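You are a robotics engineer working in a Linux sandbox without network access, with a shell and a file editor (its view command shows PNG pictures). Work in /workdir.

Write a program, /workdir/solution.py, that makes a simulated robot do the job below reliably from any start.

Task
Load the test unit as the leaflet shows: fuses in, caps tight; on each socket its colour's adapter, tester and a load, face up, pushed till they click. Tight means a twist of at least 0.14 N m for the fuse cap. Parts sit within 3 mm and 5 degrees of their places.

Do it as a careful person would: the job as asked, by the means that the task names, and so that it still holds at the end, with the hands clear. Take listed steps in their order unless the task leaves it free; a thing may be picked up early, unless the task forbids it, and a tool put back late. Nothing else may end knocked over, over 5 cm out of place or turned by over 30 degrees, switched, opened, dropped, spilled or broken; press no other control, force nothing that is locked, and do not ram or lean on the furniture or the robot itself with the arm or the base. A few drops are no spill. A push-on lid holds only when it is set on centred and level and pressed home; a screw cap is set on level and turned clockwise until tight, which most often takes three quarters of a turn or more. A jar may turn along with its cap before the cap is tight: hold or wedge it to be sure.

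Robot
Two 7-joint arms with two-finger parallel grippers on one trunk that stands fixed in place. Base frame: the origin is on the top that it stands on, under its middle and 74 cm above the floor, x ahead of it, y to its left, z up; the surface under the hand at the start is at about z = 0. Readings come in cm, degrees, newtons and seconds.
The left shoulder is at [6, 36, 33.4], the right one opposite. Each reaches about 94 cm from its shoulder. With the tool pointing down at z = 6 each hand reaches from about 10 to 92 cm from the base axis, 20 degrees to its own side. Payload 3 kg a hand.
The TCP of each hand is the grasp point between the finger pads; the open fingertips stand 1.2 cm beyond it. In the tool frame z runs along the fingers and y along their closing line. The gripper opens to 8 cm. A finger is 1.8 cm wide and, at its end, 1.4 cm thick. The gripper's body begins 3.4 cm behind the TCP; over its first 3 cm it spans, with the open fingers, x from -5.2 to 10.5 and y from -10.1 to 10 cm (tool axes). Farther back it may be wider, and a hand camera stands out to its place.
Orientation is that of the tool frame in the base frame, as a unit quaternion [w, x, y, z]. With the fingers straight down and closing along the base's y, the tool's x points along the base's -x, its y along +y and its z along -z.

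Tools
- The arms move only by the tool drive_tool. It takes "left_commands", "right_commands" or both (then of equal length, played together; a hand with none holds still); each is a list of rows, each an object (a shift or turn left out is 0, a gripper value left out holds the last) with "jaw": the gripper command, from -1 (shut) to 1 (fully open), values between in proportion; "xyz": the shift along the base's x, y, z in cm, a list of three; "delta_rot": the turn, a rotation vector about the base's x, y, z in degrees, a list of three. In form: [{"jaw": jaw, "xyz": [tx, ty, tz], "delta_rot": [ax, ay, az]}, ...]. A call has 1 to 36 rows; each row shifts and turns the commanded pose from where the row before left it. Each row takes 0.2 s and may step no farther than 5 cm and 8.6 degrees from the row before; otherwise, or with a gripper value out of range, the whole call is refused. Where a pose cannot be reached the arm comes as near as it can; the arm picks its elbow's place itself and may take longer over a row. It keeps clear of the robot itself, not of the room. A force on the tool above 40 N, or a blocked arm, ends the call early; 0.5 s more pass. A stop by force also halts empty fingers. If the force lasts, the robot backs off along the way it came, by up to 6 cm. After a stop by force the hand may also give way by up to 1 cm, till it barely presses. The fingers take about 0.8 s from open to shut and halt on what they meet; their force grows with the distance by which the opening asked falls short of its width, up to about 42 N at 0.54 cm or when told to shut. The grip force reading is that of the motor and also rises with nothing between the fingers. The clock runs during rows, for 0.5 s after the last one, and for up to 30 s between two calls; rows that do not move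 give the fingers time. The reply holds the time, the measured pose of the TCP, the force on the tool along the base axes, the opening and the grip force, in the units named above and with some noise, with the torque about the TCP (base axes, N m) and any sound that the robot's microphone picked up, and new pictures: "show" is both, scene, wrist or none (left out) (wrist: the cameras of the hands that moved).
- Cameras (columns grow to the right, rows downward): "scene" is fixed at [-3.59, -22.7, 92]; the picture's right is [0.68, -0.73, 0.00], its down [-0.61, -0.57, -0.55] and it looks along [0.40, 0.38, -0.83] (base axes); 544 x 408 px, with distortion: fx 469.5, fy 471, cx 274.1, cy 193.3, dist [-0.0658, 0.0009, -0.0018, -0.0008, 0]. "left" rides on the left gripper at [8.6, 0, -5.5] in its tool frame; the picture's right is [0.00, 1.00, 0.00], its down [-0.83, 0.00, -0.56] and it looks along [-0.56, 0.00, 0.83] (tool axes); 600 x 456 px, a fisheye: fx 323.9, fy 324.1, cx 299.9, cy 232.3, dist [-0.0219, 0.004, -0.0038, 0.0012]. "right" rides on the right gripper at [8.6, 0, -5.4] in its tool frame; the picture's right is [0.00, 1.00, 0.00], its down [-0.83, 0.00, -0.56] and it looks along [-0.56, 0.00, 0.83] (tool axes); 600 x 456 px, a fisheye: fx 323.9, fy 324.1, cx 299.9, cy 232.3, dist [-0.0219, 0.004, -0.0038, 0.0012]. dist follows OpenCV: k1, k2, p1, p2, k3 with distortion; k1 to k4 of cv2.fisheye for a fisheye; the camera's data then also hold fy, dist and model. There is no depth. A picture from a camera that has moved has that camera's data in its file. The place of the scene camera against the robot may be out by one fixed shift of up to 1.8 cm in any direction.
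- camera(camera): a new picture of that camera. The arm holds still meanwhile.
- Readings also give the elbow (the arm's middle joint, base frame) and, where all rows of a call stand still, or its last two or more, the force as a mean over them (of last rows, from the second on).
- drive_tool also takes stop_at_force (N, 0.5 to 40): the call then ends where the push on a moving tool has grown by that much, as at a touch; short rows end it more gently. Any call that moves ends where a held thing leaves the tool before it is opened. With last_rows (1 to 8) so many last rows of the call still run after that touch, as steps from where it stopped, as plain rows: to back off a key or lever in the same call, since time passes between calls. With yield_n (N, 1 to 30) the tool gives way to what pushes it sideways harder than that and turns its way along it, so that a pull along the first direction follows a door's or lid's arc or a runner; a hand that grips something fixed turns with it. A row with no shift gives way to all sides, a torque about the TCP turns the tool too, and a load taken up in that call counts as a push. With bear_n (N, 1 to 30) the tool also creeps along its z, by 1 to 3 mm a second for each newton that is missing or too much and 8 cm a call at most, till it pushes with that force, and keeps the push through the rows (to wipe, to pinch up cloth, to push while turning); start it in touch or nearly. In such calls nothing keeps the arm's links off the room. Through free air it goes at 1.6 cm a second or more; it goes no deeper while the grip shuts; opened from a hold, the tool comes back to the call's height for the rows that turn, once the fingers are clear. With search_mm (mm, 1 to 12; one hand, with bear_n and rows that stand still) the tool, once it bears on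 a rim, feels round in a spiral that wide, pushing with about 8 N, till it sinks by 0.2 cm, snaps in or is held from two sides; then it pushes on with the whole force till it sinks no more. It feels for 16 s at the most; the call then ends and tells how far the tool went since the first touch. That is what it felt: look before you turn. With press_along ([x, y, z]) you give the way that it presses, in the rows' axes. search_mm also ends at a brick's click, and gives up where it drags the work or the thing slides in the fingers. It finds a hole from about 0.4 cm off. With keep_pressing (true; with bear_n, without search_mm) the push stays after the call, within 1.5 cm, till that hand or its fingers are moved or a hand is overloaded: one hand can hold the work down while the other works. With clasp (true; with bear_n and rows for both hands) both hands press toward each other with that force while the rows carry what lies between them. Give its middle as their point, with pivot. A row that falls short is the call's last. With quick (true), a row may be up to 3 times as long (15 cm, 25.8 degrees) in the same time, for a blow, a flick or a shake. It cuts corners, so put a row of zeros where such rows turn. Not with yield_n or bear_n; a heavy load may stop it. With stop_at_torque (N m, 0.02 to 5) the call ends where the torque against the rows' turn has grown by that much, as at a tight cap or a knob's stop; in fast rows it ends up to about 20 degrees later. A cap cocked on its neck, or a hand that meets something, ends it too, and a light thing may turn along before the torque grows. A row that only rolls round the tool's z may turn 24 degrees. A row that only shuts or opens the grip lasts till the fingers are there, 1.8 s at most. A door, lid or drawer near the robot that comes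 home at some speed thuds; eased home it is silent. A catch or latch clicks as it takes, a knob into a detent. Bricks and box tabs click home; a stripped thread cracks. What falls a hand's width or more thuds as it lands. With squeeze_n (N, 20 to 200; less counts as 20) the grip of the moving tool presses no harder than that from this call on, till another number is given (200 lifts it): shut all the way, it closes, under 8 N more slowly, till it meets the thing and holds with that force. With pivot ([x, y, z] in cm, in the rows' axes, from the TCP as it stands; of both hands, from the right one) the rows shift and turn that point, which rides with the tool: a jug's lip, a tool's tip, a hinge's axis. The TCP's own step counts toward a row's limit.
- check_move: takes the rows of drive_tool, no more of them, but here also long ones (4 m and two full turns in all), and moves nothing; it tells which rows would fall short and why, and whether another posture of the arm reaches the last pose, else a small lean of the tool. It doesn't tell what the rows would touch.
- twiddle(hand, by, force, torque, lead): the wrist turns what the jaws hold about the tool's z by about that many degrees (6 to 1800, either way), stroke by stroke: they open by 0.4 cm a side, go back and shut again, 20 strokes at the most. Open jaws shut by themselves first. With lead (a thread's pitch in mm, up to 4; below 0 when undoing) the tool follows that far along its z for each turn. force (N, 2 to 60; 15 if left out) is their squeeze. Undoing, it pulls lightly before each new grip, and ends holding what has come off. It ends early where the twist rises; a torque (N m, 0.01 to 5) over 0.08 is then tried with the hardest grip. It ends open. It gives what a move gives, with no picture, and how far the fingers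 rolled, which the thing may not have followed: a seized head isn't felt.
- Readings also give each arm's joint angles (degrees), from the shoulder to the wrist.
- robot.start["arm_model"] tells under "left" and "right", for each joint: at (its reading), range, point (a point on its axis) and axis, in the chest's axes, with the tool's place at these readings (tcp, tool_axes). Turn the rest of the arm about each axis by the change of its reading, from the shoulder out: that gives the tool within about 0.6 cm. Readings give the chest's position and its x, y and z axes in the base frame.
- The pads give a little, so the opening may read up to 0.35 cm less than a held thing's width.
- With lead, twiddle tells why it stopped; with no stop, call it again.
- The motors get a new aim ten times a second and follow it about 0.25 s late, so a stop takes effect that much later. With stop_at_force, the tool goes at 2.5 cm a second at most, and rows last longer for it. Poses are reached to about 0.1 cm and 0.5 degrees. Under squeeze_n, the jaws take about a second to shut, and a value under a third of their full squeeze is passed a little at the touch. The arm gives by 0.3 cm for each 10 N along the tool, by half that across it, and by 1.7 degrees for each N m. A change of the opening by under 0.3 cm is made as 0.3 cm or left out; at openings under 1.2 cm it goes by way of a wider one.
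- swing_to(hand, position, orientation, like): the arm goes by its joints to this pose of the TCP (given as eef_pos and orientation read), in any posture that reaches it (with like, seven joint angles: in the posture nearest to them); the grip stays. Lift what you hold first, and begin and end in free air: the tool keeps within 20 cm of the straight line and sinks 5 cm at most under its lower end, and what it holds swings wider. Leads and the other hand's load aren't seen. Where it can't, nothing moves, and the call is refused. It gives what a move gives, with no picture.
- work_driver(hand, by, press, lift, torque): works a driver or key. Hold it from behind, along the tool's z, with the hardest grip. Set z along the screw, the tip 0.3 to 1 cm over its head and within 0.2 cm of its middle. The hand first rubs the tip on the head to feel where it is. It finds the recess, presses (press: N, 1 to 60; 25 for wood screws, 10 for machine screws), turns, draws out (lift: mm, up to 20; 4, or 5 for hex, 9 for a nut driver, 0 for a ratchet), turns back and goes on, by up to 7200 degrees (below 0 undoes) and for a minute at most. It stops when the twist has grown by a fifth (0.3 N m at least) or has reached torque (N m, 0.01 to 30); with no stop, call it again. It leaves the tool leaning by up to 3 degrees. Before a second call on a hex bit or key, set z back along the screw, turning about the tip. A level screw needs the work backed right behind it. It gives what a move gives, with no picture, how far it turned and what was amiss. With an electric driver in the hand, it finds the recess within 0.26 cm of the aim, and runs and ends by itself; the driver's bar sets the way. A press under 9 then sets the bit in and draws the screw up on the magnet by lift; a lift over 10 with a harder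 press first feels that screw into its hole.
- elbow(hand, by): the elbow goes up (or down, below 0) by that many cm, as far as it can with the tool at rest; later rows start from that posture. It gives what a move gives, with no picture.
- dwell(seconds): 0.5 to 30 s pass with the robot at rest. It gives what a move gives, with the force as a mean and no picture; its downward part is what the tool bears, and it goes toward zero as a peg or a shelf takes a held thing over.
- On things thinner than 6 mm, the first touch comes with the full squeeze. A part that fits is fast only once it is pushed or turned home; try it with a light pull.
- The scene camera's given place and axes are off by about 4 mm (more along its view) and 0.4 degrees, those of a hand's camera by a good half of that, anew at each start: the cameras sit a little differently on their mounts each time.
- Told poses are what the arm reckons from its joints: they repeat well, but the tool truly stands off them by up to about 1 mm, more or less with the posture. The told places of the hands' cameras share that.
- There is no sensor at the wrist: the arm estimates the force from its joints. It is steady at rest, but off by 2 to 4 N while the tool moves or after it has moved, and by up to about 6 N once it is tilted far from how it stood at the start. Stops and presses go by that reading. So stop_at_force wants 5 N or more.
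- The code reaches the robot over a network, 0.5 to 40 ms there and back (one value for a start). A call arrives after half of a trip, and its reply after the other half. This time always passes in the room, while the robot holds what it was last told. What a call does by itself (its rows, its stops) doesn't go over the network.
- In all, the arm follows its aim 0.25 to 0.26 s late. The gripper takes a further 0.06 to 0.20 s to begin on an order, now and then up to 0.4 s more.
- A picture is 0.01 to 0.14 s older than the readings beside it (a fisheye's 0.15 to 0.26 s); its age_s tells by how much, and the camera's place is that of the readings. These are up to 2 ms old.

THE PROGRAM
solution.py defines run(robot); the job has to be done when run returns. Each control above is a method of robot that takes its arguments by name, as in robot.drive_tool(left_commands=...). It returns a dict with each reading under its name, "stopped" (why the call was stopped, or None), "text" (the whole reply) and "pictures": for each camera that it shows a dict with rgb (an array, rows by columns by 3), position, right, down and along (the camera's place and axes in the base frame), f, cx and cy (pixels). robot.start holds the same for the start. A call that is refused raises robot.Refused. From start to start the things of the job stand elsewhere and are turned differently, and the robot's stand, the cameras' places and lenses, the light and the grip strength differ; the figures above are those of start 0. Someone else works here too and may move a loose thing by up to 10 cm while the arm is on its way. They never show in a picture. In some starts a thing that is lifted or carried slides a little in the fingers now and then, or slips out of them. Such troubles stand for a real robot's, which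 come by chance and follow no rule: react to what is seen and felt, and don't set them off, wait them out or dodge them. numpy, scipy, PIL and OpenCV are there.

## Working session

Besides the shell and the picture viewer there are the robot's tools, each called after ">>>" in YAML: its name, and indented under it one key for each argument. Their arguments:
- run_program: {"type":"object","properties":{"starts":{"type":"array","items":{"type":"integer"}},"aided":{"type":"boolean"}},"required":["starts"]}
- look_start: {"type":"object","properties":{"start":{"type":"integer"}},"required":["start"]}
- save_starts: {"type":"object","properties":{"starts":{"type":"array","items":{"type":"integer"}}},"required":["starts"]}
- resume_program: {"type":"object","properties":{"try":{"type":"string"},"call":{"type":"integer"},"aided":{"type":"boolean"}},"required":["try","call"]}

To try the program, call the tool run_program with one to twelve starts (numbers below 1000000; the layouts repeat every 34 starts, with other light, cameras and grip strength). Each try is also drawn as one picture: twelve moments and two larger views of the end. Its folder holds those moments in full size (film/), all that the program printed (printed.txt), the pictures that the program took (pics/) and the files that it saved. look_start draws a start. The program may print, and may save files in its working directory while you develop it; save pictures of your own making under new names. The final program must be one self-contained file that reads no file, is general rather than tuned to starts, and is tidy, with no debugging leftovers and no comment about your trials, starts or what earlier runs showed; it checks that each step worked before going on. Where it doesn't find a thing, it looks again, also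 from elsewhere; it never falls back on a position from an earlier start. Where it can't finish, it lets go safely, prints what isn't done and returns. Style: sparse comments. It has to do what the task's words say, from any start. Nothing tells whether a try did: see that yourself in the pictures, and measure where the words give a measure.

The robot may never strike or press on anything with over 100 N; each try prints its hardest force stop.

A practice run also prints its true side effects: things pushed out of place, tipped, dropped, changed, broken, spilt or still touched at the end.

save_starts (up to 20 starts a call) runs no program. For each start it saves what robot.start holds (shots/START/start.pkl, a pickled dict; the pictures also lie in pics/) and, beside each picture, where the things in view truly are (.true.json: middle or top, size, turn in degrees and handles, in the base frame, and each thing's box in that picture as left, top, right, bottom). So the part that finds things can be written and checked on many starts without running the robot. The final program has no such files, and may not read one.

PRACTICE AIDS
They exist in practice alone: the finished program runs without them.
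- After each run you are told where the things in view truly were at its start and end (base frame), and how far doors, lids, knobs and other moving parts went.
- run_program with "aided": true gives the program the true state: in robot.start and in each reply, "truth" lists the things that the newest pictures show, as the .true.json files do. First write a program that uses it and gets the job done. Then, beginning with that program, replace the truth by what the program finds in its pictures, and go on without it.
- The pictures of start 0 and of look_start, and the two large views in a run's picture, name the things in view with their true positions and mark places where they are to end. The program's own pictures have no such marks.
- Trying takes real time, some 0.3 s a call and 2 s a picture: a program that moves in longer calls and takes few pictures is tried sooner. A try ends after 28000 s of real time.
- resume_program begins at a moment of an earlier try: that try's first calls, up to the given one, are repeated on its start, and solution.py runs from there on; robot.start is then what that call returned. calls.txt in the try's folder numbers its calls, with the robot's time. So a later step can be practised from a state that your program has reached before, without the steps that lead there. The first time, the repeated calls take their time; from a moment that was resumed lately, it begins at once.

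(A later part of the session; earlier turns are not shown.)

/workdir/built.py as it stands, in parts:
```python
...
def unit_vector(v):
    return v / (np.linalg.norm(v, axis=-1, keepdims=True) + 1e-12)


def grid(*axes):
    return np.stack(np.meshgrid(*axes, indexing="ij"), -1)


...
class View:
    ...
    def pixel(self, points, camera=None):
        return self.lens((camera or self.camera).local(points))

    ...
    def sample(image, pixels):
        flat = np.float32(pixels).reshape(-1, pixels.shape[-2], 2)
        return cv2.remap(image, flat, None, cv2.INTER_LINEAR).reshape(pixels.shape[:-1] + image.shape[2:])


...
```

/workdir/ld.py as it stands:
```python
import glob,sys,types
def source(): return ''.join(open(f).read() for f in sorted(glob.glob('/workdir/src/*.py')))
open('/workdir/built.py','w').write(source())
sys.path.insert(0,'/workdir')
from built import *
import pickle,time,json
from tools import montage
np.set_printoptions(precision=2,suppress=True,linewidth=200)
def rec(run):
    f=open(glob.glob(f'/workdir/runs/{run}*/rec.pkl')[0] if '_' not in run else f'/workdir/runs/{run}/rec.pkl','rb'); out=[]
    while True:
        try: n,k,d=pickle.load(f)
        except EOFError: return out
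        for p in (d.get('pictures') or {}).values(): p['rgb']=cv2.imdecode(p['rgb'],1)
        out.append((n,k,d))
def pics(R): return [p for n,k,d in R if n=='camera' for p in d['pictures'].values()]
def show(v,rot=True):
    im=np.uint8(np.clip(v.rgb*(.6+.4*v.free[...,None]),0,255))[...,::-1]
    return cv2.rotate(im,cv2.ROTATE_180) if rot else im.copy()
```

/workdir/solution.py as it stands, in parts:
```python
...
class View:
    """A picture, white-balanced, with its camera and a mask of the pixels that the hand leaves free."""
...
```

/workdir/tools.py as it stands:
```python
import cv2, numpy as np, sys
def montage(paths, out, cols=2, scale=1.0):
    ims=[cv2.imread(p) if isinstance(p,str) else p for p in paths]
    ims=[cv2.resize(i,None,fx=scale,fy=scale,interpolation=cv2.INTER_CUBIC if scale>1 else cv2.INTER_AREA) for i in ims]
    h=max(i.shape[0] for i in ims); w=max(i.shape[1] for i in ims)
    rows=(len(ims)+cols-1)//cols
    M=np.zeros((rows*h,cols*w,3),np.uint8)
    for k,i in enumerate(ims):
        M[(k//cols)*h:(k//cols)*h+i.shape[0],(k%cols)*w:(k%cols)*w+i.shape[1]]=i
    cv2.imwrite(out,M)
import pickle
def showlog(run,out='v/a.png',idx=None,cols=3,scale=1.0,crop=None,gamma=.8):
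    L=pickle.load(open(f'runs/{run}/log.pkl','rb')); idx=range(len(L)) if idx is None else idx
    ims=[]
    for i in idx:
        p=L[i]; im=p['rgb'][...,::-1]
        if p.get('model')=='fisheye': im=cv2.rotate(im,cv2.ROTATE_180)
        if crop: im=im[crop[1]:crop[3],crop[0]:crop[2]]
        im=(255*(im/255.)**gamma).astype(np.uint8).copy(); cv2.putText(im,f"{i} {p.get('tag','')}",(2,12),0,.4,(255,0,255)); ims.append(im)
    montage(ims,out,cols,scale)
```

>>> run_program:
  starts: [1,2,3,4,5,6,7,9,10,11,12,13]
  aided: true

```text
start 1: the program ran to its end; ended at 123 s after 99 calls; force stops 0; side effects: none; picture: runs/025_start1/film.png
truly, at the start (base frame, cm): cartridge fuse middle [19.3, -6.0, 1.9], turned 4.0 degrees; cartridge fuse middle [26.6, 29.5, 1.9], turned -10.0 degrees; cartridge fuse middle [14.8, 7.6, 1.9], turned 1.0 degrees; cartridge fuse middle [39.1, 56.0, 1.9], turned 98.0 degrees; power adapter middle [37.8, 38.7, 1.6], turned -90.0 degrees; usb tester middle [25.7, -11.3, 0.8], turned -110.0 degrees; load resistor middle [25.1, 7.6, 1.0], turned -74.0 degrees; fuse cap middle [14.3, -1.5, 1.4], turned -132.0 degrees; power adapter middle [27.9, 40.8, 1.6], turned -89.0 degrees; usb tester middle [24.9, -3.3, 0.8], turned -120.0 degrees; load resistor middle [35.8, -12.3, 1.0], turned -111.0 degrees; fuse cap middle [14.5, 16.6, 1.4], turned -166.0 degrees; power adapter middle [38.6, 46.8, 1.6], turned -87.0 degrees; usb tester middle [36.1, -3.7, 0.8], turned -72.0 degrees; load resistor middle [38.7, 9.2, 1.0], turned -120.0 degrees; fuse cap middle [61.9, 47.8, 1.4], turned -159.0 degrees
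truly, at the end (base frame, cm): cartridge fuse middle [19.4, -6.0, 1.9], turned 4.0 degrees; cartridge fuse middle [26.6, 29.5, 1.9], turned -10.0 degrees; cartridge fuse middle [14.8, 7.6, 1.9], turned 1.0 degrees; cartridge fuse middle [39.1, 55.9, 1.9], turned 98.0 degrees; power adapter middle [37.8, 38.7, 1.6], turned -90.0 degrees; usb tester middle [25.7, -11.3, 0.8], turned -110.0 degrees; load resistor middle [25.1, 7.6, 1.0], turned -74.0 degrees; fuse cap middle [14.3, -1.5, 1.4], turned -132.0 degrees; power adapter middle [27.9, 40.8, 1.6], turned -89.0 degrees; usb tester middle [24.9, -3.3, 0.8], turned -120.0 degrees; load resistor middle [35.8, -12.3, 1.0], turned -111.0 degrees; fuse cap middle [14.5, 16.6, 1.4], turned -166.0 degrees; power adapter middle [38.6, 46.8, 1.6], turned -87.0 degrees; usb tester middle [36.2, -3.7, 0.8], turned -73.0 degrees; load resistor middle [37.5, 14.8, 1.0], turned -122.0 degrees; fuse cap middle [61.9, 47.8, 1.4], turned -159.0 degrees
cartridge fuse | [39.1, 56.0, 1.9] yaw 98.0 tilt 1 | rel [-0.01 -0.02  1.5 ] tilt 1 w 0.95 | [39.1, 55.9, 1.9] yaw 98.0 tilt 0
cartridge fuse | [19.3, -6.0, 1.9] yaw 4.0 tilt 1 | rel [-0.01 -0.03  1.43] tilt 1 w 0.94 | [19.4, -6.0, 1.9] yaw 4.0 tilt 0
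power adapter | [38.6, 46.8, 1.6] yaw -87.0 tilt 90 | rel [-1.66 -0.01  0.47] tilt 90 w 4.37 | [38.6, 46.8, 1.6] yaw -87.0 tilt 90
usb tester | [36.2, -3.7, 0.8] yaw -73.0 tilt 90 | rel [-1.52 -0.05  0.53] tilt 90 w 2.37 | [36.2, -3.7, 0.8] yaw -73.0 tilt 90
MOVED at 6 load resistor [38.7, 9.2, 1.0] [37.5, 14.8, 1.0] yaw -122.0 tilt 90
load resistor | [37.5, 14.7, 1.0] yaw -122.0 tilt 90 | rel [-1.05 -0.05  0.5 ] tilt 90 w 2.74 | [37.5, 14.8, 1.0] yaw -122.0 tilt 90

start 2: the program ran to its end; ended at 97 s after 92 calls; force stops 0; side effects: none; picture: runs/025_start2/film.png
truly, at the start (base frame, cm): cartridge fuse middle [40.4, -27.0, 1.9], turned -94.0 degrees; cartridge fuse middle [36.1, -28.8, 1.9], turned -41.0 degrees; cartridge fuse middle [41.5, -10.6, 1.9], turned -27.0 degrees; cartridge fuse middle [30.4, -16.3, 1.9], turned -116.0 degrees; power adapter middle [37.6, 0.4, 1.6], turned -84.0 degrees; usb tester middle [22.6, -43.6, 0.8], turned -117.0 degrees; load resistor middle [23.8, -32.8, 1.0], turned -102.0 degrees; fuse cap middle [14.2, -5.9, 1.4], turned 111.0 degrees; power adapter middle [28.6, 0.0, 1.6], turned -94.0 degrees; usb tester middle [25.7, -38.2, 0.8], turned -91.0 degrees; load resistor middle [33.5, -52.6, 1.0], turned -102.0 degrees; fuse cap middle [38.3, -21.5, 1.4], turned -89.0 degrees; power adapter middle [38.4, 7.0, 1.6], turned -87.0 degrees; usb tester middle [33.3, -43.0, 0.8], turned -89.0 degrees; load resistor middle [48.1, -41.1, 1.0], turned -89.0 degrees; fuse cap middle [32.1, -26.5, 1.4], turned -90.0 degrees
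truly, at the end (base frame, cm): cartridge fuse middle [40.4, -27.0, 1.9], turned -94.0 degrees; cartridge fuse middle [36.1, -28.8, 1.9], turned -41.0 degrees; cartridge fuse middle [41.5, -10.6, 1.9], turned -27.0 degrees; cartridge fuse middle [30.3, -16.3, 1.9], turned -116.0 degrees; power adapter middle [37.6, 0.4, 1.6], turned -84.0 degrees; usb tester middle [22.6, -43.6, 0.8], turned -117.0 degrees; load resistor middle [23.8, -32.8, 1.0], turned -102.0 degrees; fuse cap middle [14.2, -5.9, 1.4], turned 111.0 degrees; power adapter middle [28.6, 0.0, 1.6], turned -94.0 degrees; usb tester middle [25.7, -38.2, 0.8], turned -91.0 degrees; load resistor middle [33.5, -52.6, 1.0], turned -102.0 degrees; fuse cap middle [38.3, -21.6, 1.4], turned -89.0 degrees; power adapter middle [38.4, 7.0, 1.6], turned -87.0 degrees; usb tester middle [33.3, -43.0, 0.8], turned -89.0 degrees; load resistor middle [48.1, -41.1, 1.0], turned -89.0 degrees; fuse cap middle [32.1, -26.5, 1.4], turned -90.0 degrees
cartridge fuse | [30.4, -16.3, 1.9] yaw -116.0 tilt 1 | rel [0.04 0.03 1.53] tilt 1 w 0.94 | [30.3, -16.3, 1.9] yaw -116.0 tilt 0
cartridge fuse | [36.1, -28.8, 1.9] yaw -41.0 tilt 1 | rel [0.01 0.03 1.53] tilt 1 w 0.94 | [36.1, -28.8, 1.9] yaw -41.0 tilt 0
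fuse cap | [38.3, -21.5, 1.4] yaw -89.0 tilt 0 | rel [-0.03  0.01  0.99] tilt 0 w 2.74 | [38.3, -21.6, 1.4] yaw -89.0 tilt 0
power adapter | [28.6, 0.0, 1.6] yaw -94.0 tilt 90 | rel [-1.62  0.02  0.47] tilt 90 w 4.36 | [28.6, 0.0, 1.6] yaw -94.0 tilt 90
load resistor | [33.5, -52.6, 1.0] yaw -102.0 tilt 90 | rel [-0.95  0.07  2.31] tilt 90 w 0.00 | rel [-1.02  0.1  12.  ] tilt 90 w 0.00 | <<SLID None at [ 32.48 -52.46  13.  ] | [33.5, -52.6, 1.0] yaw -102.0 tilt 90

start 3: the program ran to its end; ended at 128 s after 107 calls; force stops 0; side effects: none; picture: runs/025_start3/film.png
truly, at the start (base frame, cm): cartridge fuse middle [40.0, 54.8, 1.9], turned -127.0 degrees; cartridge fuse middle [20.2, 45.8, 1.9], turned -61.0 degrees; cartridge fuse middle [30.5, 15.9, 1.9], turned 92.0 degrees; cartridge fuse middle [34.1, 2.8, 1.9], turned 161.0 degrees; power adapter middle [38.7, 39.5, 1.6], turned -84.0 degrees; usb tester middle [19.5, -7.4, 0.8], turned -74.0 degrees; load resistor middle [16.3, 4.5, 1.0], turned -108.0 degrees; fuse cap middle [35.1, 16.0, 1.4], turned 178.0 degrees; power adapter middle [26.5, 40.3, 1.6], turned -89.0 degrees; usb tester middle [18.9, 10.3, 0.8], turned -82.0 degrees; load resistor middle [33.5, -12.6, 1.0], turned -75.0 degrees; fuse cap middle [37.1, 22.7, 1.4], turned 3.0 degrees; power adapter middle [37.7, 46.7, 1.6], turned -84.0 degrees; usb tester middle [45.9, -3.6, 0.8], turned -97.0 degrees; load resistor middle [42.1, 9.5, 1.0], turned -74.0 degrees; fuse cap middle [37.8, 28.4, 1.4], turned 42.0 degrees
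truly, at the end (base frame, cm): cartridge fuse middle [40.0, 54.8, 1.9], turned -127.0 degrees; cartridge fuse middle [20.2, 45.8, 1.9], turned -61.0 degrees; cartridge fuse middle [30.5, 15.9, 1.9], turned 92.0 degrees; cartridge fuse middle [34.1, 2.8, 1.9], turned 161.0 degrees; power adapter middle [38.7, 39.5, 1.6], turned -84.0 degrees; usb tester middle [19.5, -7.4, 0.8], turned -74.0 degrees; load resistor middle [16.3, 4.5, 1.0], turned -108.0 degrees; fuse cap middle [35.1, 16.0, 1.4], turned 178.0 degrees; power adapter middle [26.5, 40.3, 1.6], turned -89.0 degrees; usb tester middle [18.9, 10.3, 0.8], turned -82.0 degrees; load resistor middle [33.5, -12.6, 1.0], turned -75.0 degrees; fuse cap middle [37.1, 22.7, 1.4], turned 3.0 degrees; power adapter middle [37.7, 46.6, 1.6], turned -84.0 degrees; usb tester middle [45.9, -3.6, 0.8], turned -97.0 degrees; load resistor middle [42.1, 9.5, 1.0], turned -74.0 degrees; fuse cap middle [37.8, 28.5, 1.4], turned 42.0 degrees
cartridge fuse | [34.1, 2.8, 1.9] yaw 161.0 tilt 0 | rel [-0.01 -0.03  1.46] tilt 0 w 0.94 | [34.1, 2.8, 1.9] yaw 161.0 tilt 0
cartridge fuse | [30.5, 15.9, 1.9] yaw 92.0 tilt 1 | rel [0.02 0.01 1.54] tilt 1 w 0.94 | [30.5, 15.9, 1.9] yaw 92.0 tilt 0
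fuse cap | [37.8, 28.4, 1.4] yaw 42.0 tilt 0 | rel [ 0.04 -0.01  1.01] tilt 0 w 2.69 | [37.8, 28.5, 1.4] yaw 42.0 tilt 0
power adapter | [37.7, 46.7, 1.6] yaw -84.0 tilt 90 | rel [-1.54 -0.01  0.49] tilt 90 w 4.37 | [37.7, 46.6, 1.6] yaw -84.0 tilt 90
usb tester | [19.5, -7.4, 0.8] yaw -74.0 tilt 90 | rel [-1.41  0.04  0.63] tilt 90 w 2.37 | [19.5, -7.4, 0.8] yaw -74.0 tilt 90
load resistor | [33.5, -12.6, 1.0] yaw -75.0 tilt 90 | rel [-1.03  0.05  2.39] tilt 90 w 0.00 | rel [-1.02  0.   11.95] tilt 90 w 0.00 | <<SLID None at [ 32.48 -12.82  12.95] | [33.5, -12.6, 1.0] yaw -75.0 tilt 90

start 4: the program ran to its end; ended at 50 s after 47 calls; force stops 0; side effects: none; picture: runs/025_start4/film.png
truly, at the start (base frame, cm): cartridge fuse middle [18.2, -19.8, 1.9], turned -136.0 degrees; cartridge fuse middle [24.9, -24.7, 1.9], turned -160.0 degrees; cartridge fuse middle [20.4, -53.9, 1.9], turned -153.0 degrees; cartridge fuse middle [35.4, -13.1, 1.9], turned -141.0 degrees; power adapter middle [38.5, 0.8, 1.6], turned -87.0 degrees; usb tester middle [24.4, -44.1, 0.8], turned -67.0 degrees; load resistor middle [29.1, -31.3, 1.0], turned -58.0 degrees; fuse cap middle [41.6, -51.0, 1.4], turned 18.0 degrees; power adapter middle [26.7, 0.1, 1.6], turned -93.0 degrees; usb tester middle [18.7, -26.2, 0.8], turned -63.0 degrees; load resistor middle [34.3, -48.2, 1.0], turned -99.0 degrees; fuse cap middle [30.0, -21.8, 1.4], turned 142.0 degrees; power adapter middle [38.4, 7.0, 1.6], turned -87.0 degrees; usb tester middle [37.0, -32.2, 0.8], turned -101.0 degrees; load resistor middle [48.0, -41.9, 1.0], turned -106.0 degrees; fuse cap middle [49.4, 4.9, 1.4], turned -153.0 degrees
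truly, at the end (base frame, cm): cartridge fuse middle [18.2, -19.8, 1.9], turned -136.0 degrees; cartridge fuse middle [24.9, -24.7, 1.9], turned -160.0 degrees; cartridge fuse middle [20.4, -53.9, 1.9], turned -153.0 degrees; cartridge fuse middle [35.4, -13.2, 1.9], turned -141.0 degrees; power adapter middle [38.5, 0.8, 1.6], turned -87.0 degrees; usb tester middle [24.4, -44.1, 0.8], turned -67.0 degrees; load resistor middle [29.1, -31.3, 1.0], turned -58.0 degrees; fuse cap middle [41.6, -51.0, 1.4], turned 18.0 degrees; power adapter middle [26.8, -0.4, 1.6], turned -87.0 degrees; usb tester middle [18.7, -26.2, 0.8], turned -63.0 degrees; load resistor middle [34.3, -48.2, 1.0], turned -99.0 degrees; fuse cap middle [30.0, -21.8, 1.4], turned 142.0 degrees; power adapter middle [38.4, 7.0, 1.6], turned -87.0 degrees; usb tester middle [37.0, -32.2, 0.8], turned -101.0 degrees; load resistor middle [48.0, -41.9, 1.0], turned -106.0 degrees; fuse cap middle [49.4, 4.9, 1.4], turned -153.0 degrees
cartridge fuse | [35.4, -13.1, 1.9] yaw -141.0 tilt 0 | rel [-0.02 -0.03  1.48] tilt 0 w 0.96 | [35.4, -13.2, 1.9] yaw -141.0 tilt 0
power adapter | [26.8, -0.4, 1.6] yaw -87.0 tilt 90 | rel [-1.66 -0.53  2.68] tilt 90 w 0.00 | rel [-1.68 -0.49 11.36] tilt 90 w 0.00 | <<SLID None at [25.12  0.15 12.96] | [26.8, -0.4, 1.6] yaw -87.0 tilt 90

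start 5: the program ran to its end; ended at 95 s after 79 calls; force stops 0; side effects: none; picture: runs/025_start5/film.png
truly, at the start (base frame, cm): cartridge fuse middle [40.1, 25.6, 1.9], turned -47.0 degrees; cartridge fuse middle [43.0, 10.1, 1.9], turned -94.0 degrees; cartridge fuse middle [35.2, 18.6, 1.9], turned -44.0 degrees; cartridge fuse middle [34.9, 28.0, 1.9], turned -10.0 degrees; power adapter middle [38.5, 40.3, 1.6], turned -82.0 degrees; usb tester middle [27.9, -9.9, 0.8], turned -100.0 degrees; load resistor middle [17.2, 1.0, 1.0], turned -113.0 degrees; fuse cap middle [28.7, 21.6, 1.4], turned 24.0 degrees; power adapter middle [29.4, 40.7, 1.6], turned -90.0 degrees; usb tester middle [20.6, 16.1, 0.8], turned -97.0 degrees; load resistor middle [40.4, -13.3, 1.0], turned -97.0 degrees; fuse cap middle [42.5, 4.7, 1.4], turned -93.0 degrees; power adapter middle [38.4, 47.0, 1.6], turned -87.0 degrees; usb tester middle [29.2, -3.3, 0.8], turned -89.0 degrees; load resistor middle [43.6, -1.7, 1.0], turned -70.0 degrees; fuse cap middle [39.5, 31.5, 1.4], turned -61.0 degrees
truly, at the end (base frame, cm): cartridge fuse middle [40.1, 25.6, 1.9], turned -47.0 degrees; cartridge fuse middle [43.0, 10.1, 1.9], turned -94.0 degrees; cartridge fuse middle [35.2, 18.5, 1.9], turned -44.0 degrees; cartridge fuse middle [34.9, 28.0, 1.9], turned -10.0 degrees; power adapter middle [38.5, 40.3, 1.6], turned -82.0 degrees; usb tester middle [27.9, -9.9, 0.8], turned -100.0 degrees; load resistor middle [17.1, 0.9, 1.0], turned -113.0 degrees; fuse cap middle [28.7, 21.6, 1.4], turned 24.0 degrees; power adapter middle [29.4, 40.7, 1.6], turned -90.0 degrees; usb tester middle [20.6, 16.1, 0.8], turned -97.0 degrees; load resistor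 middle [40.4, -13.3, 1.0], turned -97.0 degrees; fuse cap middle [42.5, 4.7, 1.4], turned -93.0 degrees; power adapter middle [38.4, 47.0, 1.6], turned -87.0 degrees; usb tester middle [29.1, -3.4, 0.8], turned -89.0 degrees; load resistor middle [43.6, -1.7, 1.0], turned -70.0 degrees; fuse cap middle [39.5, 31.5, 1.4], turned -61.0 degrees
cartridge fuse | [35.2, 18.5, 1.9] yaw -44.0 tilt 1 | rel [ 0.01 -0.1   1.47] tilt 1 w 0.95 | [35.2, 18.5, 1.9] yaw -44.0 tilt 0
MOVED at 6 usb tester [29.2, -3.3, 0.8] [38.4, 47.0, 1.6] yaw -87.0 tilt 90
MOVED at 6 usb tester [38.4, 47.0, 1.6] [29.2, -3.3, 0.8] yaw -89.0 tilt 90
MOVED at 6 usb tester [29.2, -3.3, 0.8] [38.4, 47.0, 1.6] yaw -87.0 tilt 90
   [60] t=72.8 ['heard: thud']
usb tester | [29.2, -3.4, 0.8] yaw -89.0 tilt 90 | rel [-1.38 -0.1   0.55] tilt 90 w 2.37 | rel [-1.41 -0.1   0.59] tilt 90 w 2.37 | rel [-1.53 -0.09  0.54] tilt 90 w 2.37 | rel [-15.86   1.35  11.97] tilt 90 w 2.37 | <<SLID None at [27.79 -3.3  13.  ] | [29.1, -3.4, 0.8] yaw -89.0 tilt 90
load resistor | [17.1, 0.9, 1.0] yaw -112.0 tilt 90 | rel [-0.96 -0.13  0.5 ] tilt 90 w 2.74 | rel [-0.97 -0.09  0.54] tilt 90 w 2.74 | rel [-1.05 -0.1   0.74] tilt 86 w 2.74 | <<SLID None at [45.95 23.8  13.04] | rel [-0.98 -0.09  0.77] tilt 86 w 2.74 | <<SLID None at [16.24  1.47 12.97] | rel [-0.97 -0.1   0.68] tilt 86 w 2.74 | <<SLID None at [16.25  1.37  2.48] | [17.1, 0.9, 1.0] yaw -113.0 tilt 90

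start 6: the program ran to its end; ended at 78 s after 67 calls; force stops 0; side effects: none; picture: runs/025_start6/film.png
truly, at the start (base frame, cm): cartridge fuse middle [48.2, 41.2, 1.9], turned 26.0 degrees; cartridge fuse middle [31.8, 23.3, 1.9], turned 152.0 degrees; cartridge fuse middle [41.0, 6.1, 1.9], turned -144.0 degrees; cartridge fuse middle [11.6, 7.2, 1.9], turned -91.0 degrees; power adapter middle [38.0, 39.8, 1.6], turned -85.0 degrees; usb tester middle [20.6, -7.8, 0.8], turned -80.0 degrees; load resistor middle [17.3, 7.1, 1.0], turned -64.0 degrees; fuse cap middle [40.1, 19.2, 1.4], turned 105.0 degrees; power adapter middle [29.4, 40.4, 1.6], turned -98.0 degrees; usb tester middle [23.0, -0.9, 0.8], turned -102.0 degrees; load resistor middle [34.5, -9.7, 1.0], turned -95.0 degrees; fuse cap middle [39.9, 26.0, 1.4], turned 13.0 degrees; power adapter middle [38.4, 47.0, 1.6], turned -87.0 degrees; usb tester middle [32.8, -3.1, 0.8], turned -93.0 degrees; load resistor middle [43.6, -1.3, 1.0], turned -69.0 degrees; fuse cap middle [29.4, 13.7, 1.4], turned -5.0 degrees
truly, at the end (base frame, cm): cartridge fuse middle [48.2, 41.2, 1.9], turned 26.0 degrees; cartridge fuse middle [31.8, 23.3, 1.9], turned 152.0 degrees; cartridge fuse middle [41.0, 6.1, 1.9], turned -144.0 degrees; power adapter middle [38.0, 39.8, 1.6], turned -85.0 degrees; usb tester middle [20.6, -7.8, 0.8], turned -80.0 degrees; load resistor middle [17.3, 7.1, 1.0], turned -64.0 degrees; fuse cap middle [40.1, 19.2, 1.4], turned 105.0 degrees; power adapter middle [29.4, 40.4, 1.6], turned -98.0 degrees; usb tester middle [23.0, -0.9, 0.8], turned -102.0 degrees; load resistor middle [34.5, -9.7, 1.0], turned -95.0 degrees; fuse cap middle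 [39.9, 25.8, 1.4], turned 12.0 degrees; power adapter middle [38.4, 47.0, 1.6], turned -87.0 degrees; usb tester middle [32.8, -3.1, 0.8], turned -92.0 degrees; load resistor middle [43.6, -1.3, 1.0], turned -69.0 degrees; fuse cap middle [29.4, 13.7, 1.4], turned -5.0 degrees; power adapter middle [29.0, 47.2, 1.6], turned -93.0 degrees
MOVED at grasp fuse cap [29.4, 13.7, 1.4] [29.0, 47.2, 1.6] yaw -93.0 tilt 90 None
usb tester | [32.8, -3.1, 0.8] yaw -92.0 tilt 90 | rel [-1.39 -0.03  0.59] tilt 90 w 2.35 | [32.8, -3.1, 0.8] yaw -92.0 tilt 90
load resistor | [34.5, -9.7, 1.0] yaw -95.0 tilt 90 | rel [-0.96  0.02  2.28] tilt 90 w 0.00 | rel [-1.06 -0.03 11.92] tilt 90 w 0.00 | <<SLID None at [33.47 -9.58 12.92] | [34.5, -9.7, 1.0] yaw -95.0 tilt 90
fuse cap | [39.9, 26.0, 1.4] yaw 13.0 tilt 0 | rel [0.01 0.03 0.97] tilt 0 w 2.66 | [39.9, 25.8, 1.4] yaw 12.0 tilt 0

start 7: the program ran to its end; ended at 47 s after 44 calls; force stops 0; side effects: none; picture: runs/025_start7/film.png
truly, at the start (base frame, cm): cartridge fuse middle [13.1, -15.6, 1.9], turned -37.0 degrees; cartridge fuse middle [47.7, 7.6, 1.9], turned 14.0 degrees; cartridge fuse middle [26.4, -31.8, 1.9], turned 138.0 degrees; cartridge fuse middle [43.6, -26.4, 1.9], turned 72.0 degrees; power adapter middle [38.8, 0.6, 1.6], turned -85.0 degrees; usb tester middle [20.2, -49.2, 0.8], turned -80.0 degrees; load resistor middle [22.0, -43.9, 1.0], turned -79.0 degrees; fuse cap middle [22.2, -37.4, 1.4], turned -33.0 degrees; power adapter middle [28.6, 0.0, 1.6], turned -94.0 degrees; usb tester middle [33.6, -27.8, 0.8], turned -78.0 degrees; load resistor middle [37.5, -52.6, 1.0], turned -109.0 degrees; fuse cap middle [28.7, -52.4, 1.4], turned -69.0 degrees; power adapter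 middle [38.4, 7.0, 1.6], turned -87.0 degrees; usb tester middle [31.0, -42.9, 0.8], turned -76.0 degrees; load resistor middle [43.5, -41.2, 1.0], turned -75.0 degrees; fuse cap middle [54.2, 12.5, 1.4], turned -6.0 degrees
truly, at the end (base frame, cm): cartridge fuse middle [13.1, -15.6, 1.9], turned -37.0 degrees; cartridge fuse middle [47.7, 7.6, 1.9], turned 14.0 degrees; cartridge fuse middle [26.4, -31.8, 1.9], turned 138.0 degrees; cartridge fuse middle [43.6, -26.4, 1.9], turned 72.0 degrees; power adapter middle [38.8, 0.6, 1.6], turned -85.0 degrees; usb tester middle [20.2, -49.2, 0.8], turned -80.0 degrees; load resistor middle [22.0, -43.9, 1.0], turned -79.0 degrees; fuse cap middle [22.2, -37.4, 1.4], turned -33.0 degrees; power adapter middle [28.6, 0.2, 1.6], turned -94.0 degrees; usb tester middle [33.6, -27.8, 0.8], turned -78.0 degrees; load resistor middle [37.5, -52.6, 1.0], turned -109.0 degrees; fuse cap middle [28.7, -52.4, 1.4], turned -69.0 degrees; power adapter middle [38.4, 7.0, 1.6], turned -87.0 degrees; usb tester middle [31.0, -42.9, 0.8], turned -76.0 degrees; load resistor middle [43.5, -41.2, 1.0], turned -75.0 degrees; fuse cap middle [54.2, 12.5, 1.4], turned -6.0 degrees
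power adapter | [28.6, 0.2, 1.6] yaw -94.0 tilt 90 | rel [-1.63  0.21  2.62] tilt 90 w 0.00 | rel [-1.63  0.26 11.44] tilt 90 w 0.00 | <<SLID None at [26.91  0.05 13.03] | [28.6, 0.2, 1.6] yaw -94.0 tilt 90
load resistor | [37.5, -52.6, 1.0] yaw -109.0 tilt 90 | rel [-1.05  0.01  2.36] tilt 90 w 0.00 | rel [-1.12  0.03 12.06] tilt 90 w 0.00 | <<SLID None at [ 36.42 -52.31  13.06] | [37.5, -52.6, 1.0] yaw -109.0 tilt 90

start 9: the program ran to its end; ended at 91 s after 80 calls; force stops 0; side effects: none; picture: runs/025_start9/film.png
truly, at the start (base frame, cm): cartridge fuse middle [24.9, -22.1, 1.9], turned -160.0 degrees; cartridge fuse middle [37.4, -25.9, 1.9], turned -25.0 degrees; cartridge fuse middle [43.9, -11.3, 1.9], turned -20.0 degrees; power adapter middle [38.0, -0.2, 1.6], turned -85.0 degrees; usb tester middle [29.6, -51.9, 0.8], turned -76.0 degrees; load resistor middle [26.1, -43.7, 1.0], turned -88.0 degrees; fuse cap middle [12.1, -5.4, 1.4], turned 13.0 degrees; power adapter middle [27.4, 0.7, 1.6], turned -90.0 degrees; usb tester middle [20.8, -35.0, 0.8], turned -61.0 degrees; load resistor middle [38.4, -52.3, 1.0], turned -65.0 degrees; fuse cap middle [33.2, -12.0, 1.4], turned 178.0 degrees; power adapter middle [38.4, 7.0, 1.6], turned -87.0 degrees; usb tester middle [36.3, -44.4, 0.8], turned -79.0 degrees; load resistor middle [43.2, -38.8, 1.0], turned -90.0 degrees; fuse cap middle [39.2, -33.2, 1.4], turned -71.0 degrees; power adapter middle [29.2, 6.9, 1.6], turned -91.0 degrees
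truly, at the end (base frame, cm): cartridge fuse middle [24.9, -22.1, 1.9], turned -160.0 degrees; cartridge fuse middle [37.4, -26.0, 1.9], turned -25.0 degrees; cartridge fuse middle [43.9, -11.3, 1.9], turned -20.0 degrees; power adapter middle [38.0, -0.2, 1.6], turned -85.0 degrees; usb tester middle [29.6, -51.9, 0.8], turned -76.0 degrees; load resistor middle [26.1, -43.7, 1.0], turned -88.0 degrees; fuse cap middle [12.1, -5.4, 1.4], turned 13.0 degrees; power adapter middle [27.4, 0.7, 1.6], turned -90.0 degrees; usb tester middle [20.8, -35.0, 0.8], turned -61.0 degrees; load resistor middle [38.4, -52.3, 1.0], turned -65.0 degrees; fuse cap middle [33.2, -12.1, 1.4], turned 178.0 degrees; power adapter middle [38.3, 6.9, 1.6], turned -87.0 degrees; usb tester middle [36.3, -44.4, 0.8], turned -79.0 degrees; load resistor middle [43.2, -38.9, 1.0], turned -90.0 degrees; fuse cap middle [39.2, -33.2, 1.4], turned -71.0 degrees; power adapter middle [29.2, 6.9, 1.6], turned -91.0 degrees
cartridge fuse | [37.4, -25.9, 1.9] yaw -25.0 tilt 1 | rel [0.03 0.06 1.55] tilt 1 w 0.95 | [37.4, -26.0, 1.9] yaw -25.0 tilt 0
power adapter | [38.4, 6.9, 1.6] yaw -87.0 tilt 90 | rel [-1.58 -0.03  0.51] tilt 90 w 4.37 | [38.3, 6.9, 1.6] yaw -87.0 tilt 90
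load resistor | [43.2, -38.9, 1.0] yaw -90.0 tilt 90 | rel [-0.93 -0.    0.48] tilt 90 w 2.75 | [43.2, -38.9, 1.0] yaw -90.0 tilt 90
fuse cap | [33.2, -12.1, 1.4] yaw 178.0 tilt 0 | rel [ 0.06 -0.01  1.03] tilt 0 w 2.74 | [33.2, -12.1, 1.4] yaw 178.0 tilt 0

start 10: the program ran to its end; ended at 58 s after 47 calls; force stops 0; side effects: none; picture: runs/025_start10/film.png
truly, at the start (base frame, cm): cartridge fuse middle [53.7, 45.7, 1.9], turned 103.0 degrees; cartridge fuse middle [21.8, 14.8, 1.9], turned 118.0 degrees; cartridge fuse middle [27.1, 12.3, 1.9], turned 166.0 degrees; cartridge fuse middle [41.1, 18.5, 1.9], turned 47.0 degrees; power adapter middle [38.7, 40.1, 1.6], turned -83.0 degrees; usb tester middle [13.3, 3.4, 0.8], turned -66.0 degrees; load resistor middle [23.0, -2.5, 1.0], turned -86.0 degrees; fuse cap middle [39.2, 9.8, 1.4], turned -173.0 degrees; power adapter middle [30.2, 40.4, 1.6], turned -89.0 degrees; usb tester middle [22.7, 7.3, 0.8], turned -94.0 degrees; load resistor middle [48.3, -13.6, 1.0], turned -87.0 degrees; fuse cap middle [28.4, 25.9, 1.4], turned 107.0 degrees; power adapter middle [37.2, 46.5, 1.6], turned -91.0 degrees; usb tester middle [32.9, -2.2, 0.8], turned -86.0 degrees; load resistor middle [53.7, -5.8, 1.0], turned -113.0 degrees; fuse cap middle [39.8, 56.1, 1.4], turned 51.0 degrees
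truly, at the end (base frame, cm): cartridge fuse middle [53.7, 45.7, 1.9], turned 103.0 degrees; cartridge fuse middle [27.1, 12.4, 1.9], turned 167.0 degrees; cartridge fuse middle [41.1, 18.5, 1.9], turned 47.0 degrees; power adapter middle [38.7, 40.1, 1.6], turned -83.0 degrees; usb tester middle [13.3, 3.4, 0.8], turned -66.0 degrees; load resistor middle [23.0, -2.5, 1.0], turned -86.0 degrees; fuse cap middle [39.2, 9.8, 1.4], turned -173.0 degrees; power adapter middle [30.2, 40.4, 1.6], turned -89.0 degrees; usb tester middle [22.7, 7.3, 0.8], turned -94.0 degrees; load resistor middle [48.3, -13.6, 1.0], turned -87.0 degrees; fuse cap middle [28.4, 25.9, 1.4], turned 107.0 degrees; power adapter middle [37.2, 46.5, 1.6], turned -91.0 degrees; usb tester middle [32.9, -2.2, 0.8], turned -86.0 degrees; load resistor middle [53.7, -5.8, 1.0], turned -113.0 degrees; fuse cap middle [39.8, 56.1, 1.4], turned 51.0 degrees; power adapter middle [29.0, 47.2, 1.6], turned -93.0 degrees
cartridge fuse | [27.2, 12.3, 2.0] yaw 166.0 tilt 1 | rel [-0.08  0.    1.39] tilt 1 w 0.97 | [27.1, 12.4, 1.9] yaw 167.0 tilt 0
MOVED at 6 load resistor [43.2, 3.0, 1.0] [29.0, 47.2, 1.6] yaw -93.0 tilt 90
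MOVED at 6 usb tester [32.9, -2.2, 0.8] [37.2, 46.5, 1.6] yaw -91.0 tilt 90
MOVED at 6 usb tester [37.2, 46.5, 1.6] [39.8, 56.1, 1.4] yaw 51.0 tilt 0

start 11: the program ran to its end; ended at 62 s after 54 calls; force stops 0; side effects: none; picture: runs/025_start11/film.png
truly, at the start (base frame, cm): cartridge fuse middle [40.1, -10.6, 1.9], turned -105.0 degrees; cartridge fuse middle [38.8, -27.2, 1.9], turned -44.0 degrees; cartridge fuse middle [43.2, -13.7, 1.9], turned 146.0 degrees; power adapter middle [38.0, -0.2, 1.6], turned -85.0 degrees; usb tester middle [24.6, -49.9, 0.8], turned -82.0 degrees; load resistor middle [20.9, -44.0, 1.0], turned -83.0 degrees; fuse cap middle [17.6, -9.3, 1.4], turned 133.0 degrees; power adapter middle [28.6, 0.0, 1.6], turned -94.0 degrees; usb tester middle [25.6, -28.1, 0.8], turned -89.0 degrees; load resistor middle [34.0, -51.9, 1.0], turned -123.0 degrees; fuse cap middle [27.5, -34.5, 1.4], turned -178.0 degrees; power adapter middle [38.4, 7.0, 1.6], turned -87.0 degrees; usb tester middle [34.6, -43.0, 0.8], turned -75.0 degrees; load resistor middle [48.2, -42.2, 1.0], turned -89.0 degrees; fuse cap middle [31.7, -8.0, 1.4], turned -133.0 degrees; power adapter middle [28.4, 6.7, 1.6], turned -92.0 degrees
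truly, at the end (base frame, cm): cartridge fuse middle [40.1, -10.6, 1.9], turned -105.0 degrees; cartridge fuse middle [38.8, -27.2, 1.9], turned -44.0 degrees; cartridge fuse middle [43.1, -13.8, 1.9], turned 146.0 degrees; power adapter middle [38.0, -0.2, 1.6], turned -85.0 degrees; usb tester middle [24.6, -49.9, 0.8], turned -82.0 degrees; load resistor middle [20.9, -44.0, 1.0], turned -83.0 degrees; fuse cap middle [17.6, -9.3, 1.4], turned 133.0 degrees; power adapter middle [28.6, 0.0, 1.6], turned -93.0 degrees; usb tester middle [25.6, -28.1, 0.8], turned -89.0 degrees; load resistor middle [34.0, -51.9, 1.0], turned -123.0 degrees; fuse cap middle [27.5, -34.5, 1.4], turned -178.0 degrees; power adapter middle [38.4, 7.0, 1.6], turned -87.0 degrees; usb tester middle [34.6, -43.0, 0.8], turned -75.0 degrees; load resistor middle [48.2, -42.2, 1.0], turned -89.0 degrees; fuse cap middle [31.7, -8.0, 1.4], turned -133.0 degrees; power adapter middle [28.4, 6.7, 1.6], turned -92.0 degrees
MOVED at 6 cartridge fuse [38.8, -27.2, 1.9] [43.2, -13.7, 1.9] yaw 146.0 tilt 0
cartridge fuse | [43.2, -13.7, 1.9] yaw 146.0 tilt 0 | rel [0.05 0.03 1.44] tilt 0 w 0.97 | [43.1, -13.8, 1.9] yaw 146.0 tilt 0
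power adapter | [28.4, 6.7, 1.6] yaw -92.0 tilt 90 | rel [-1.59  0.04  0.84] tilt 90 w 4.37 | [28.4, 6.7, 1.6] yaw -92.0 tilt 90

start 12: the program ran to its end; ended at 84 s after 77 calls; force stops 0; side effects: none; picture: runs/025_start12/film.png
truly, at the start (base frame, cm): cartridge fuse middle [17.8, -17.7, 1.9], turned 166.0 degrees; cartridge fuse middle [38.6, 14.6, 1.9], turned -30.0 degrees; cartridge fuse middle [20.4, -32.5, 1.9], turned 128.0 degrees; cartridge fuse middle [16.9, -14.4, 1.9], turned -3.0 degrees; power adapter middle [38.4, 0.0, 1.6], turned -85.0 degrees; usb tester middle [23.3, -52.2, 0.8], turned -103.0 degrees; load resistor middle [19.8, -42.7, 1.0], turned -83.0 degrees; fuse cap middle [8.3, -15.5, 1.4], turned 21.0 degrees; power adapter middle [29.7, 0.6, 1.6], turned -92.0 degrees; usb tester middle [15.8, -25.5, 0.8], turned -113.0 degrees; load resistor middle [39.2, -48.6, 1.0], turned -106.0 degrees; fuse cap middle [32.6, -16.9, 1.4], turned 74.0 degrees; power adapter middle [38.7, 6.4, 1.6], turned -92.0 degrees; usb tester middle [30.2, -45.3, 0.8], turned -110.0 degrees; load resistor middle [37.8, -32.3, 1.0], turned -98.0 degrees; fuse cap middle [41.6, -25.0, 1.4], turned -22.0 degrees
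truly, at the end (base frame, cm): cartridge fuse middle [17.8, -17.7, 1.9], turned 166.0 degrees; cartridge fuse middle [38.5, 14.6, 1.9], turned -30.0 degrees; cartridge fuse middle [20.4, -32.5, 1.9], turned 128.0 degrees; cartridge fuse middle [16.9, -14.4, 1.9], turned -3.0 degrees; power adapter middle [38.4, 0.0, 1.6], turned -85.0 degrees; usb tester middle [23.3, -52.2, 0.8], turned -103.0 degrees; load resistor middle [19.8, -42.7, 1.0], turned -83.0 degrees; fuse cap middle [8.3, -15.5, 1.4], turned 21.0 degrees; power adapter middle [29.7, -0.1, 1.6], turned -85.0 degrees; usb tester middle [15.8, -25.5, 0.8], turned -113.0 degrees; load resistor middle [39.2, -48.6, 1.0], turned -106.0 degrees; fuse cap middle [32.6, -16.9, 1.4], turned 74.0 degrees; power adapter middle [38.7, 6.4, 1.6], turned -92.0 degrees; usb tester middle [30.2, -45.3, 0.8], turned -110.0 degrees; load resistor middle [37.8, -32.3, 1.0], turned -98.0 degrees; fuse cap middle [41.6, -25.0, 1.4], turned -22.0 degrees
cartridge fuse | [38.6, 14.6, 1.9] yaw -30.0 tilt 1 | rel [ 0.   -0.01  1.52] tilt 1 w 0.94 | [38.5, 14.6, 1.9] yaw -30.0 tilt 0
fuse cap | [32.6, -16.9, 1.4] yaw 74.0 tilt 0 | rel [-0.03 -0.02  1.01] tilt 0 w 2.66 | [32.6, -16.9, 1.4] yaw 74.0 tilt 0
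   [58] t=62.5 ['stopped in row 2 (right hand): the held thing left the tool; the commanded pose is now the measured one']
power adapter | [29.7, 0.6, 1.6] yaw -92.0 tilt 90 | rel [-1.6   0.03  2.52] tilt 90 w 4.27 | rel [-1.63 -0.78  8.33] tilt 90 w 0.00 | <<SLID stopped in row 2 (right hand): the held thing left the tool; the commanded pose is now the measured one at [28.1   0.7   9.93] | [29.7, -0.1, 1.6] yaw -85.0 tilt 90
load resistor | [39.2, -48.6, 1.0] yaw -106.0 tilt 90 | rel [-0.95  0.02  0.48] tilt 90 w 2.73 | [39.2, -48.6, 1.0] yaw -106.0 tilt 90

start 13: the program ran to its end; ended at 98 s after 80 calls; force stops 0; side effects: none; picture: runs/025_start13/film.png
truly, at the start (base frame, cm): cartridge fuse middle [28.4, 17.9, 1.9], turned 70.0 degrees; cartridge fuse middle [34.1, 24.5, 1.9], turned -73.0 degrees; cartridge fuse middle [44.1, 7.4, 1.9], turned -137.0 degrees; cartridge fuse middle [42.2, 10.8, 1.9], turned 45.0 degrees; power adapter middle [38.3, 39.7, 1.6], turned -77.0 degrees; usb tester middle [19.2, -7.8, 0.8], turned -69.0 degrees; load resistor middle [17.5, 0.7, 1.0], turned -73.0 degrees; fuse cap middle [40.5, 29.9, 1.4], turned 124.0 degrees; power adapter middle [28.0, 40.7, 1.6], turned -94.0 degrees; usb tester middle [19.8, 13.3, 0.8], turned -66.0 degrees; load resistor middle [34.4, -11.5, 1.0], turned -88.0 degrees; fuse cap middle [42.4, 22.9, 1.4], turned 98.0 degrees; power adapter middle [38.4, 47.0, 1.6], turned -87.0 degrees; usb tester middle [30.3, -5.5, 0.8], turned -81.0 degrees; load resistor middle [44.7, -3.1, 1.0], turned -91.0 degrees; fuse cap middle [48.2, 49.9, 1.4], turned 37.0 degrees
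truly, at the end (base frame, cm): cartridge fuse middle [28.4, 17.9, 1.9], turned 70.0 degrees; cartridge fuse middle [34.1, 24.5, 1.9], turned -73.0 degrees; cartridge fuse middle [44.1, 7.4, 1.9], turned -137.0 degrees; cartridge fuse middle [42.2, 10.8, 1.9], turned 45.0 degrees; power adapter middle [38.3, 39.7, 1.6], turned -77.0 degrees; usb tester middle [19.2, -7.8, 0.8], turned -69.0 degrees; load resistor middle [17.6, 0.6, 1.0], turned -73.0 degrees; fuse cap middle [40.5, 29.9, 1.4], turned 124.0 degrees; power adapter middle [28.0, 40.7, 1.6], turned -94.0 degrees; usb tester middle [19.8, 13.3, 0.8], turned -66.0 degrees; load resistor middle [34.4, -11.5, 1.0], turned -88.0 degrees; fuse cap middle [42.4, 22.9, 1.4], turned 98.0 degrees; power adapter middle [38.5, 47.0, 1.6], turned -87.0 degrees; usb tester middle [30.3, -5.5, 0.8], turned -81.0 degrees; load resistor middle [44.7, -3.1, 1.0], turned -91.0 degrees; fuse cap middle [48.2, 49.9, 1.4], turned 37.0 degrees
cartridge fuse | [34.1, 24.5, 1.9] yaw -73.0 tilt 1 | rel [ 0.03 -0.05  1.45] tilt 1 w 0.92 | [34.1, 24.5, 1.9] yaw -73.0 tilt 0
power adapter | [38.4, 47.0, 1.6] yaw -87.0 tilt 90 | rel [-1.59  0.02  0.46] tilt 90 w 4.36 | [38.5, 47.0, 1.6] yaw -87.0 tilt 90
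usb tester | [19.2, -7.8, 0.8] yaw -69.0 tilt 90 | rel [-1.33  0.02  0.59] tilt 90 w 2.36 | [19.2, -7.8, 0.8] yaw -69.0 tilt 90
load resistor | [17.5, 0.7, 1.0] yaw -73.0 tilt 90 | rel [-0.93  0.04  0.51] tilt 90 w 2.76 | [17.6, 0.6, 1.0] yaw -73.0 tilt 90
```

```bash
cd /workdir && ls -l --time-style=full-iso runs/025*/printed.txt runs/025*/solution.py | awk '{print $7,$9}' | sort | cut -c1-8,19- | tr '\n' ';' ; cat >> ld.py <<'EOF'
def truths(R,upto=None):
    T={}
    for n,k,d in R[:upto]:
        for t in d.get('truth') or []: T[(t['name'],tuple(t['centre']))]=t
    return list(T.values())
def survey(run,n=9):
    R=rec(run); idx=[i for i,r in enumerate(R) if r[0]=='camera'][:n]
    return [View(list(R[i][2]['pictures'].values())[0]) for i in idx],truths(R,idx[-1]+1),R
RUNS=sorted([p.split('/')[-2] for p in glob.glob('/workdir/runs/02[45]*/rec.pkl')],key=lambda r:int(r.split('start')[1]))
EOF
python3 -c "
from ld import *
ims=[]
for r in RUNS:
    V,T,R=survey(r); print(r,len(T),end='; ')
    ims.append(show(V[4]))
montage(ims[:12],'v/a.png',4,.75)
"
```

```text
14:30:18 runs/025_start10/solution.py;14:30:18 runs/025_start12/solution.py;14:30:18 runs/025_start5/solution.py;14:30:19 runs/025_start6/solution.py;14:30:38 runs/025_start13/solution.py;14:30:39 runs/025_start9/solution.py;14:30:40 runs/025_start1/solution.py;14:30:43 runs/025_start2/solution.py;14:31:06 runs/025_start3/solution.py;14:31:06 runs/025_start11/solution.py;14:31:06 runs/025_start7/solution.py;14:31:10 runs/025_start4/solution.py;14:31:59 runs/025_start10/printed.txt;14:32:41 runs/025_start7/printed.txt;14:32:43 runs/025_start6/printed.txt;14:32:43 runs/025_start4/printed.txt;14:32:54 runs/025_start12/printed.txt;14:32:55 runs/025_start11/printed.txt;14:33:07 runs/025_start5/printed.txt;14:33:10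 runs/025_start9/printed.txt;14:33:24 runs/025_start2/printed.txt;14:33:28 runs/025_start13/printed.txt;14:33:49 runs/025_start1/printed.txt;14:34:18 runs/025_start3/printed.txt;025_start1 16; 025_start2 16; 025_start3 16; 025_start4 16; 025_start5 16; 025_start6 16; 025_start7 16; 024_start8 16; 025_start9 17; 025_start10 16; 025_start11 17; 025_start12 16; 025_start13 16; 024_start24 17; 
```

View /workdir/v/a.png

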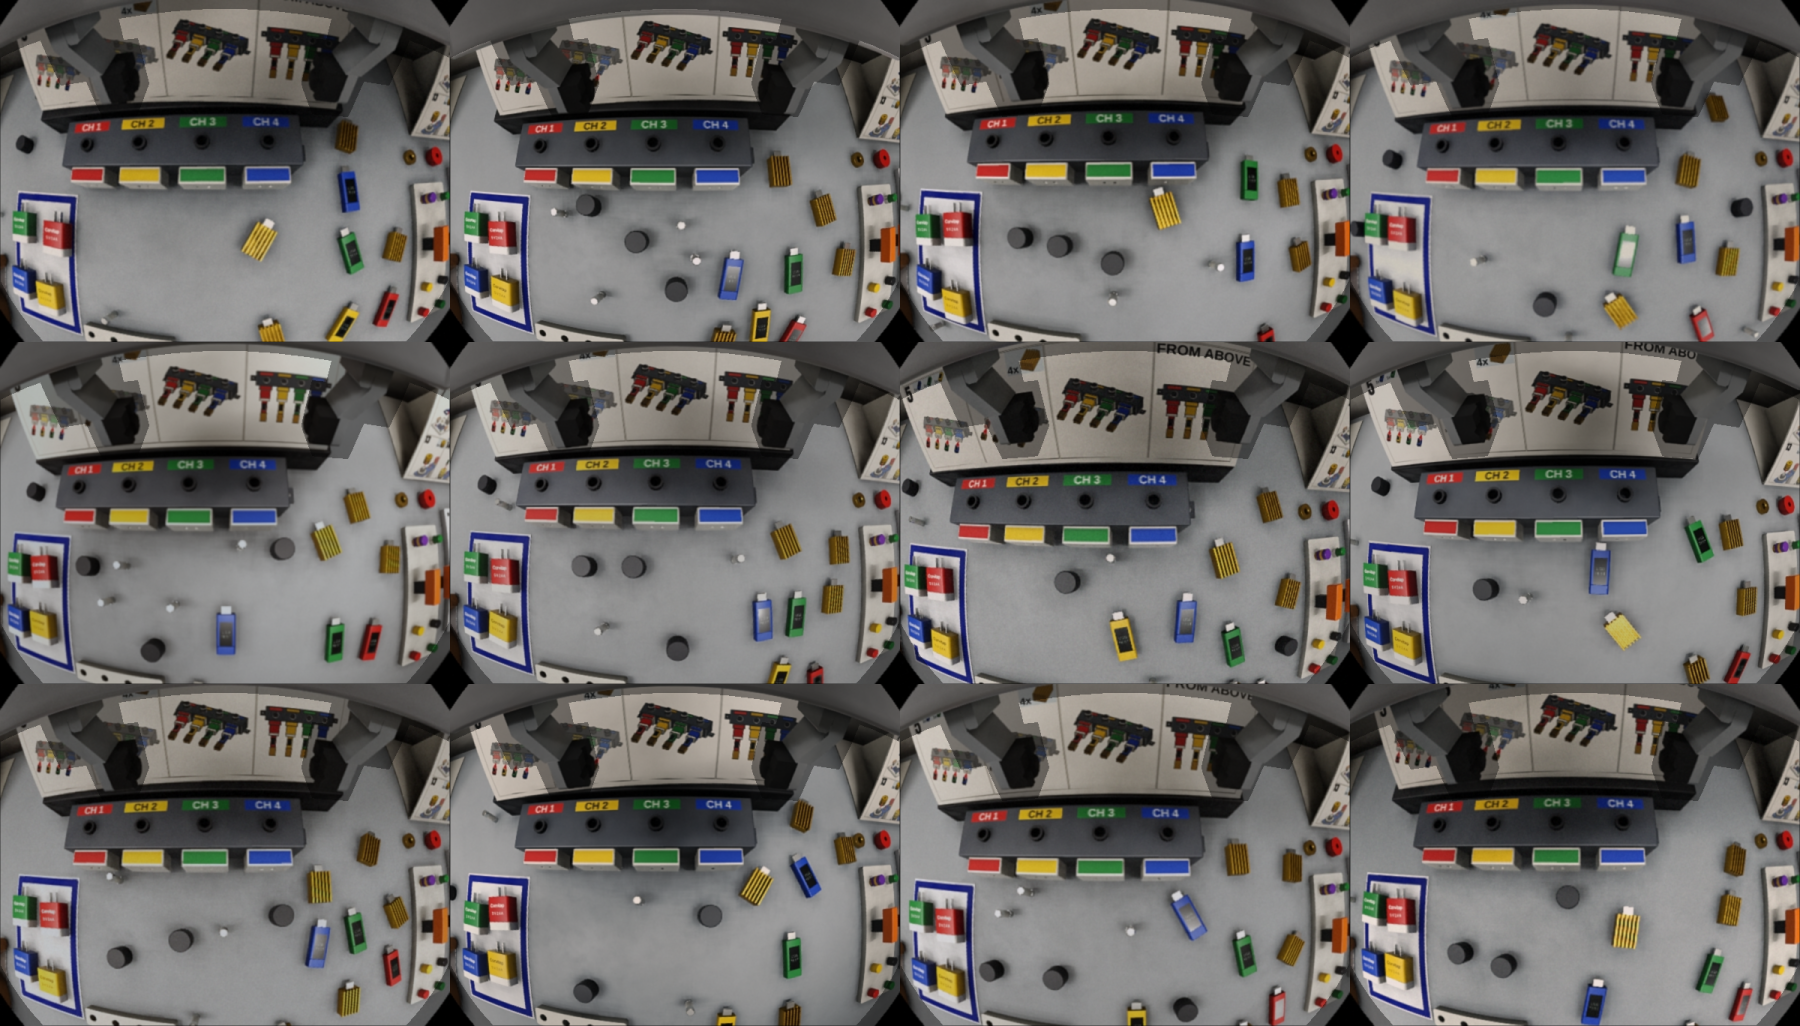

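```bash
cd /workdir && python3 -c "
from ld import *
ims=[]
for r in [RUNS[i] for i in (0,2,4,6,9)]:
    V,T,R=survey(r)
    for t in [t for t in T if 'cartr' in t['name']][:4:2]:
        for v in V:
            c=np.array(t['centre']); d=unit_vector(c-v.camera.origin); a=unit_vector(np.cross(d,[0,0,1])); b=np.cross(d,a)
            G=grid(np.linspace(-3.2,3.2,130),np.linspace(-3.2,3.2,130)); P=c+G[...,:1]*b+G[...,1:]*a
            px=v.pixel(P); ims.append(np.uint8(np.clip(v.sample(v.rgb,px)*(.5+.5*v.sample(v.free,px)[...,None]),0,255))[...,::-1])
montage(ims,'v/a.png',9)
"
```

```text
(no output)
```

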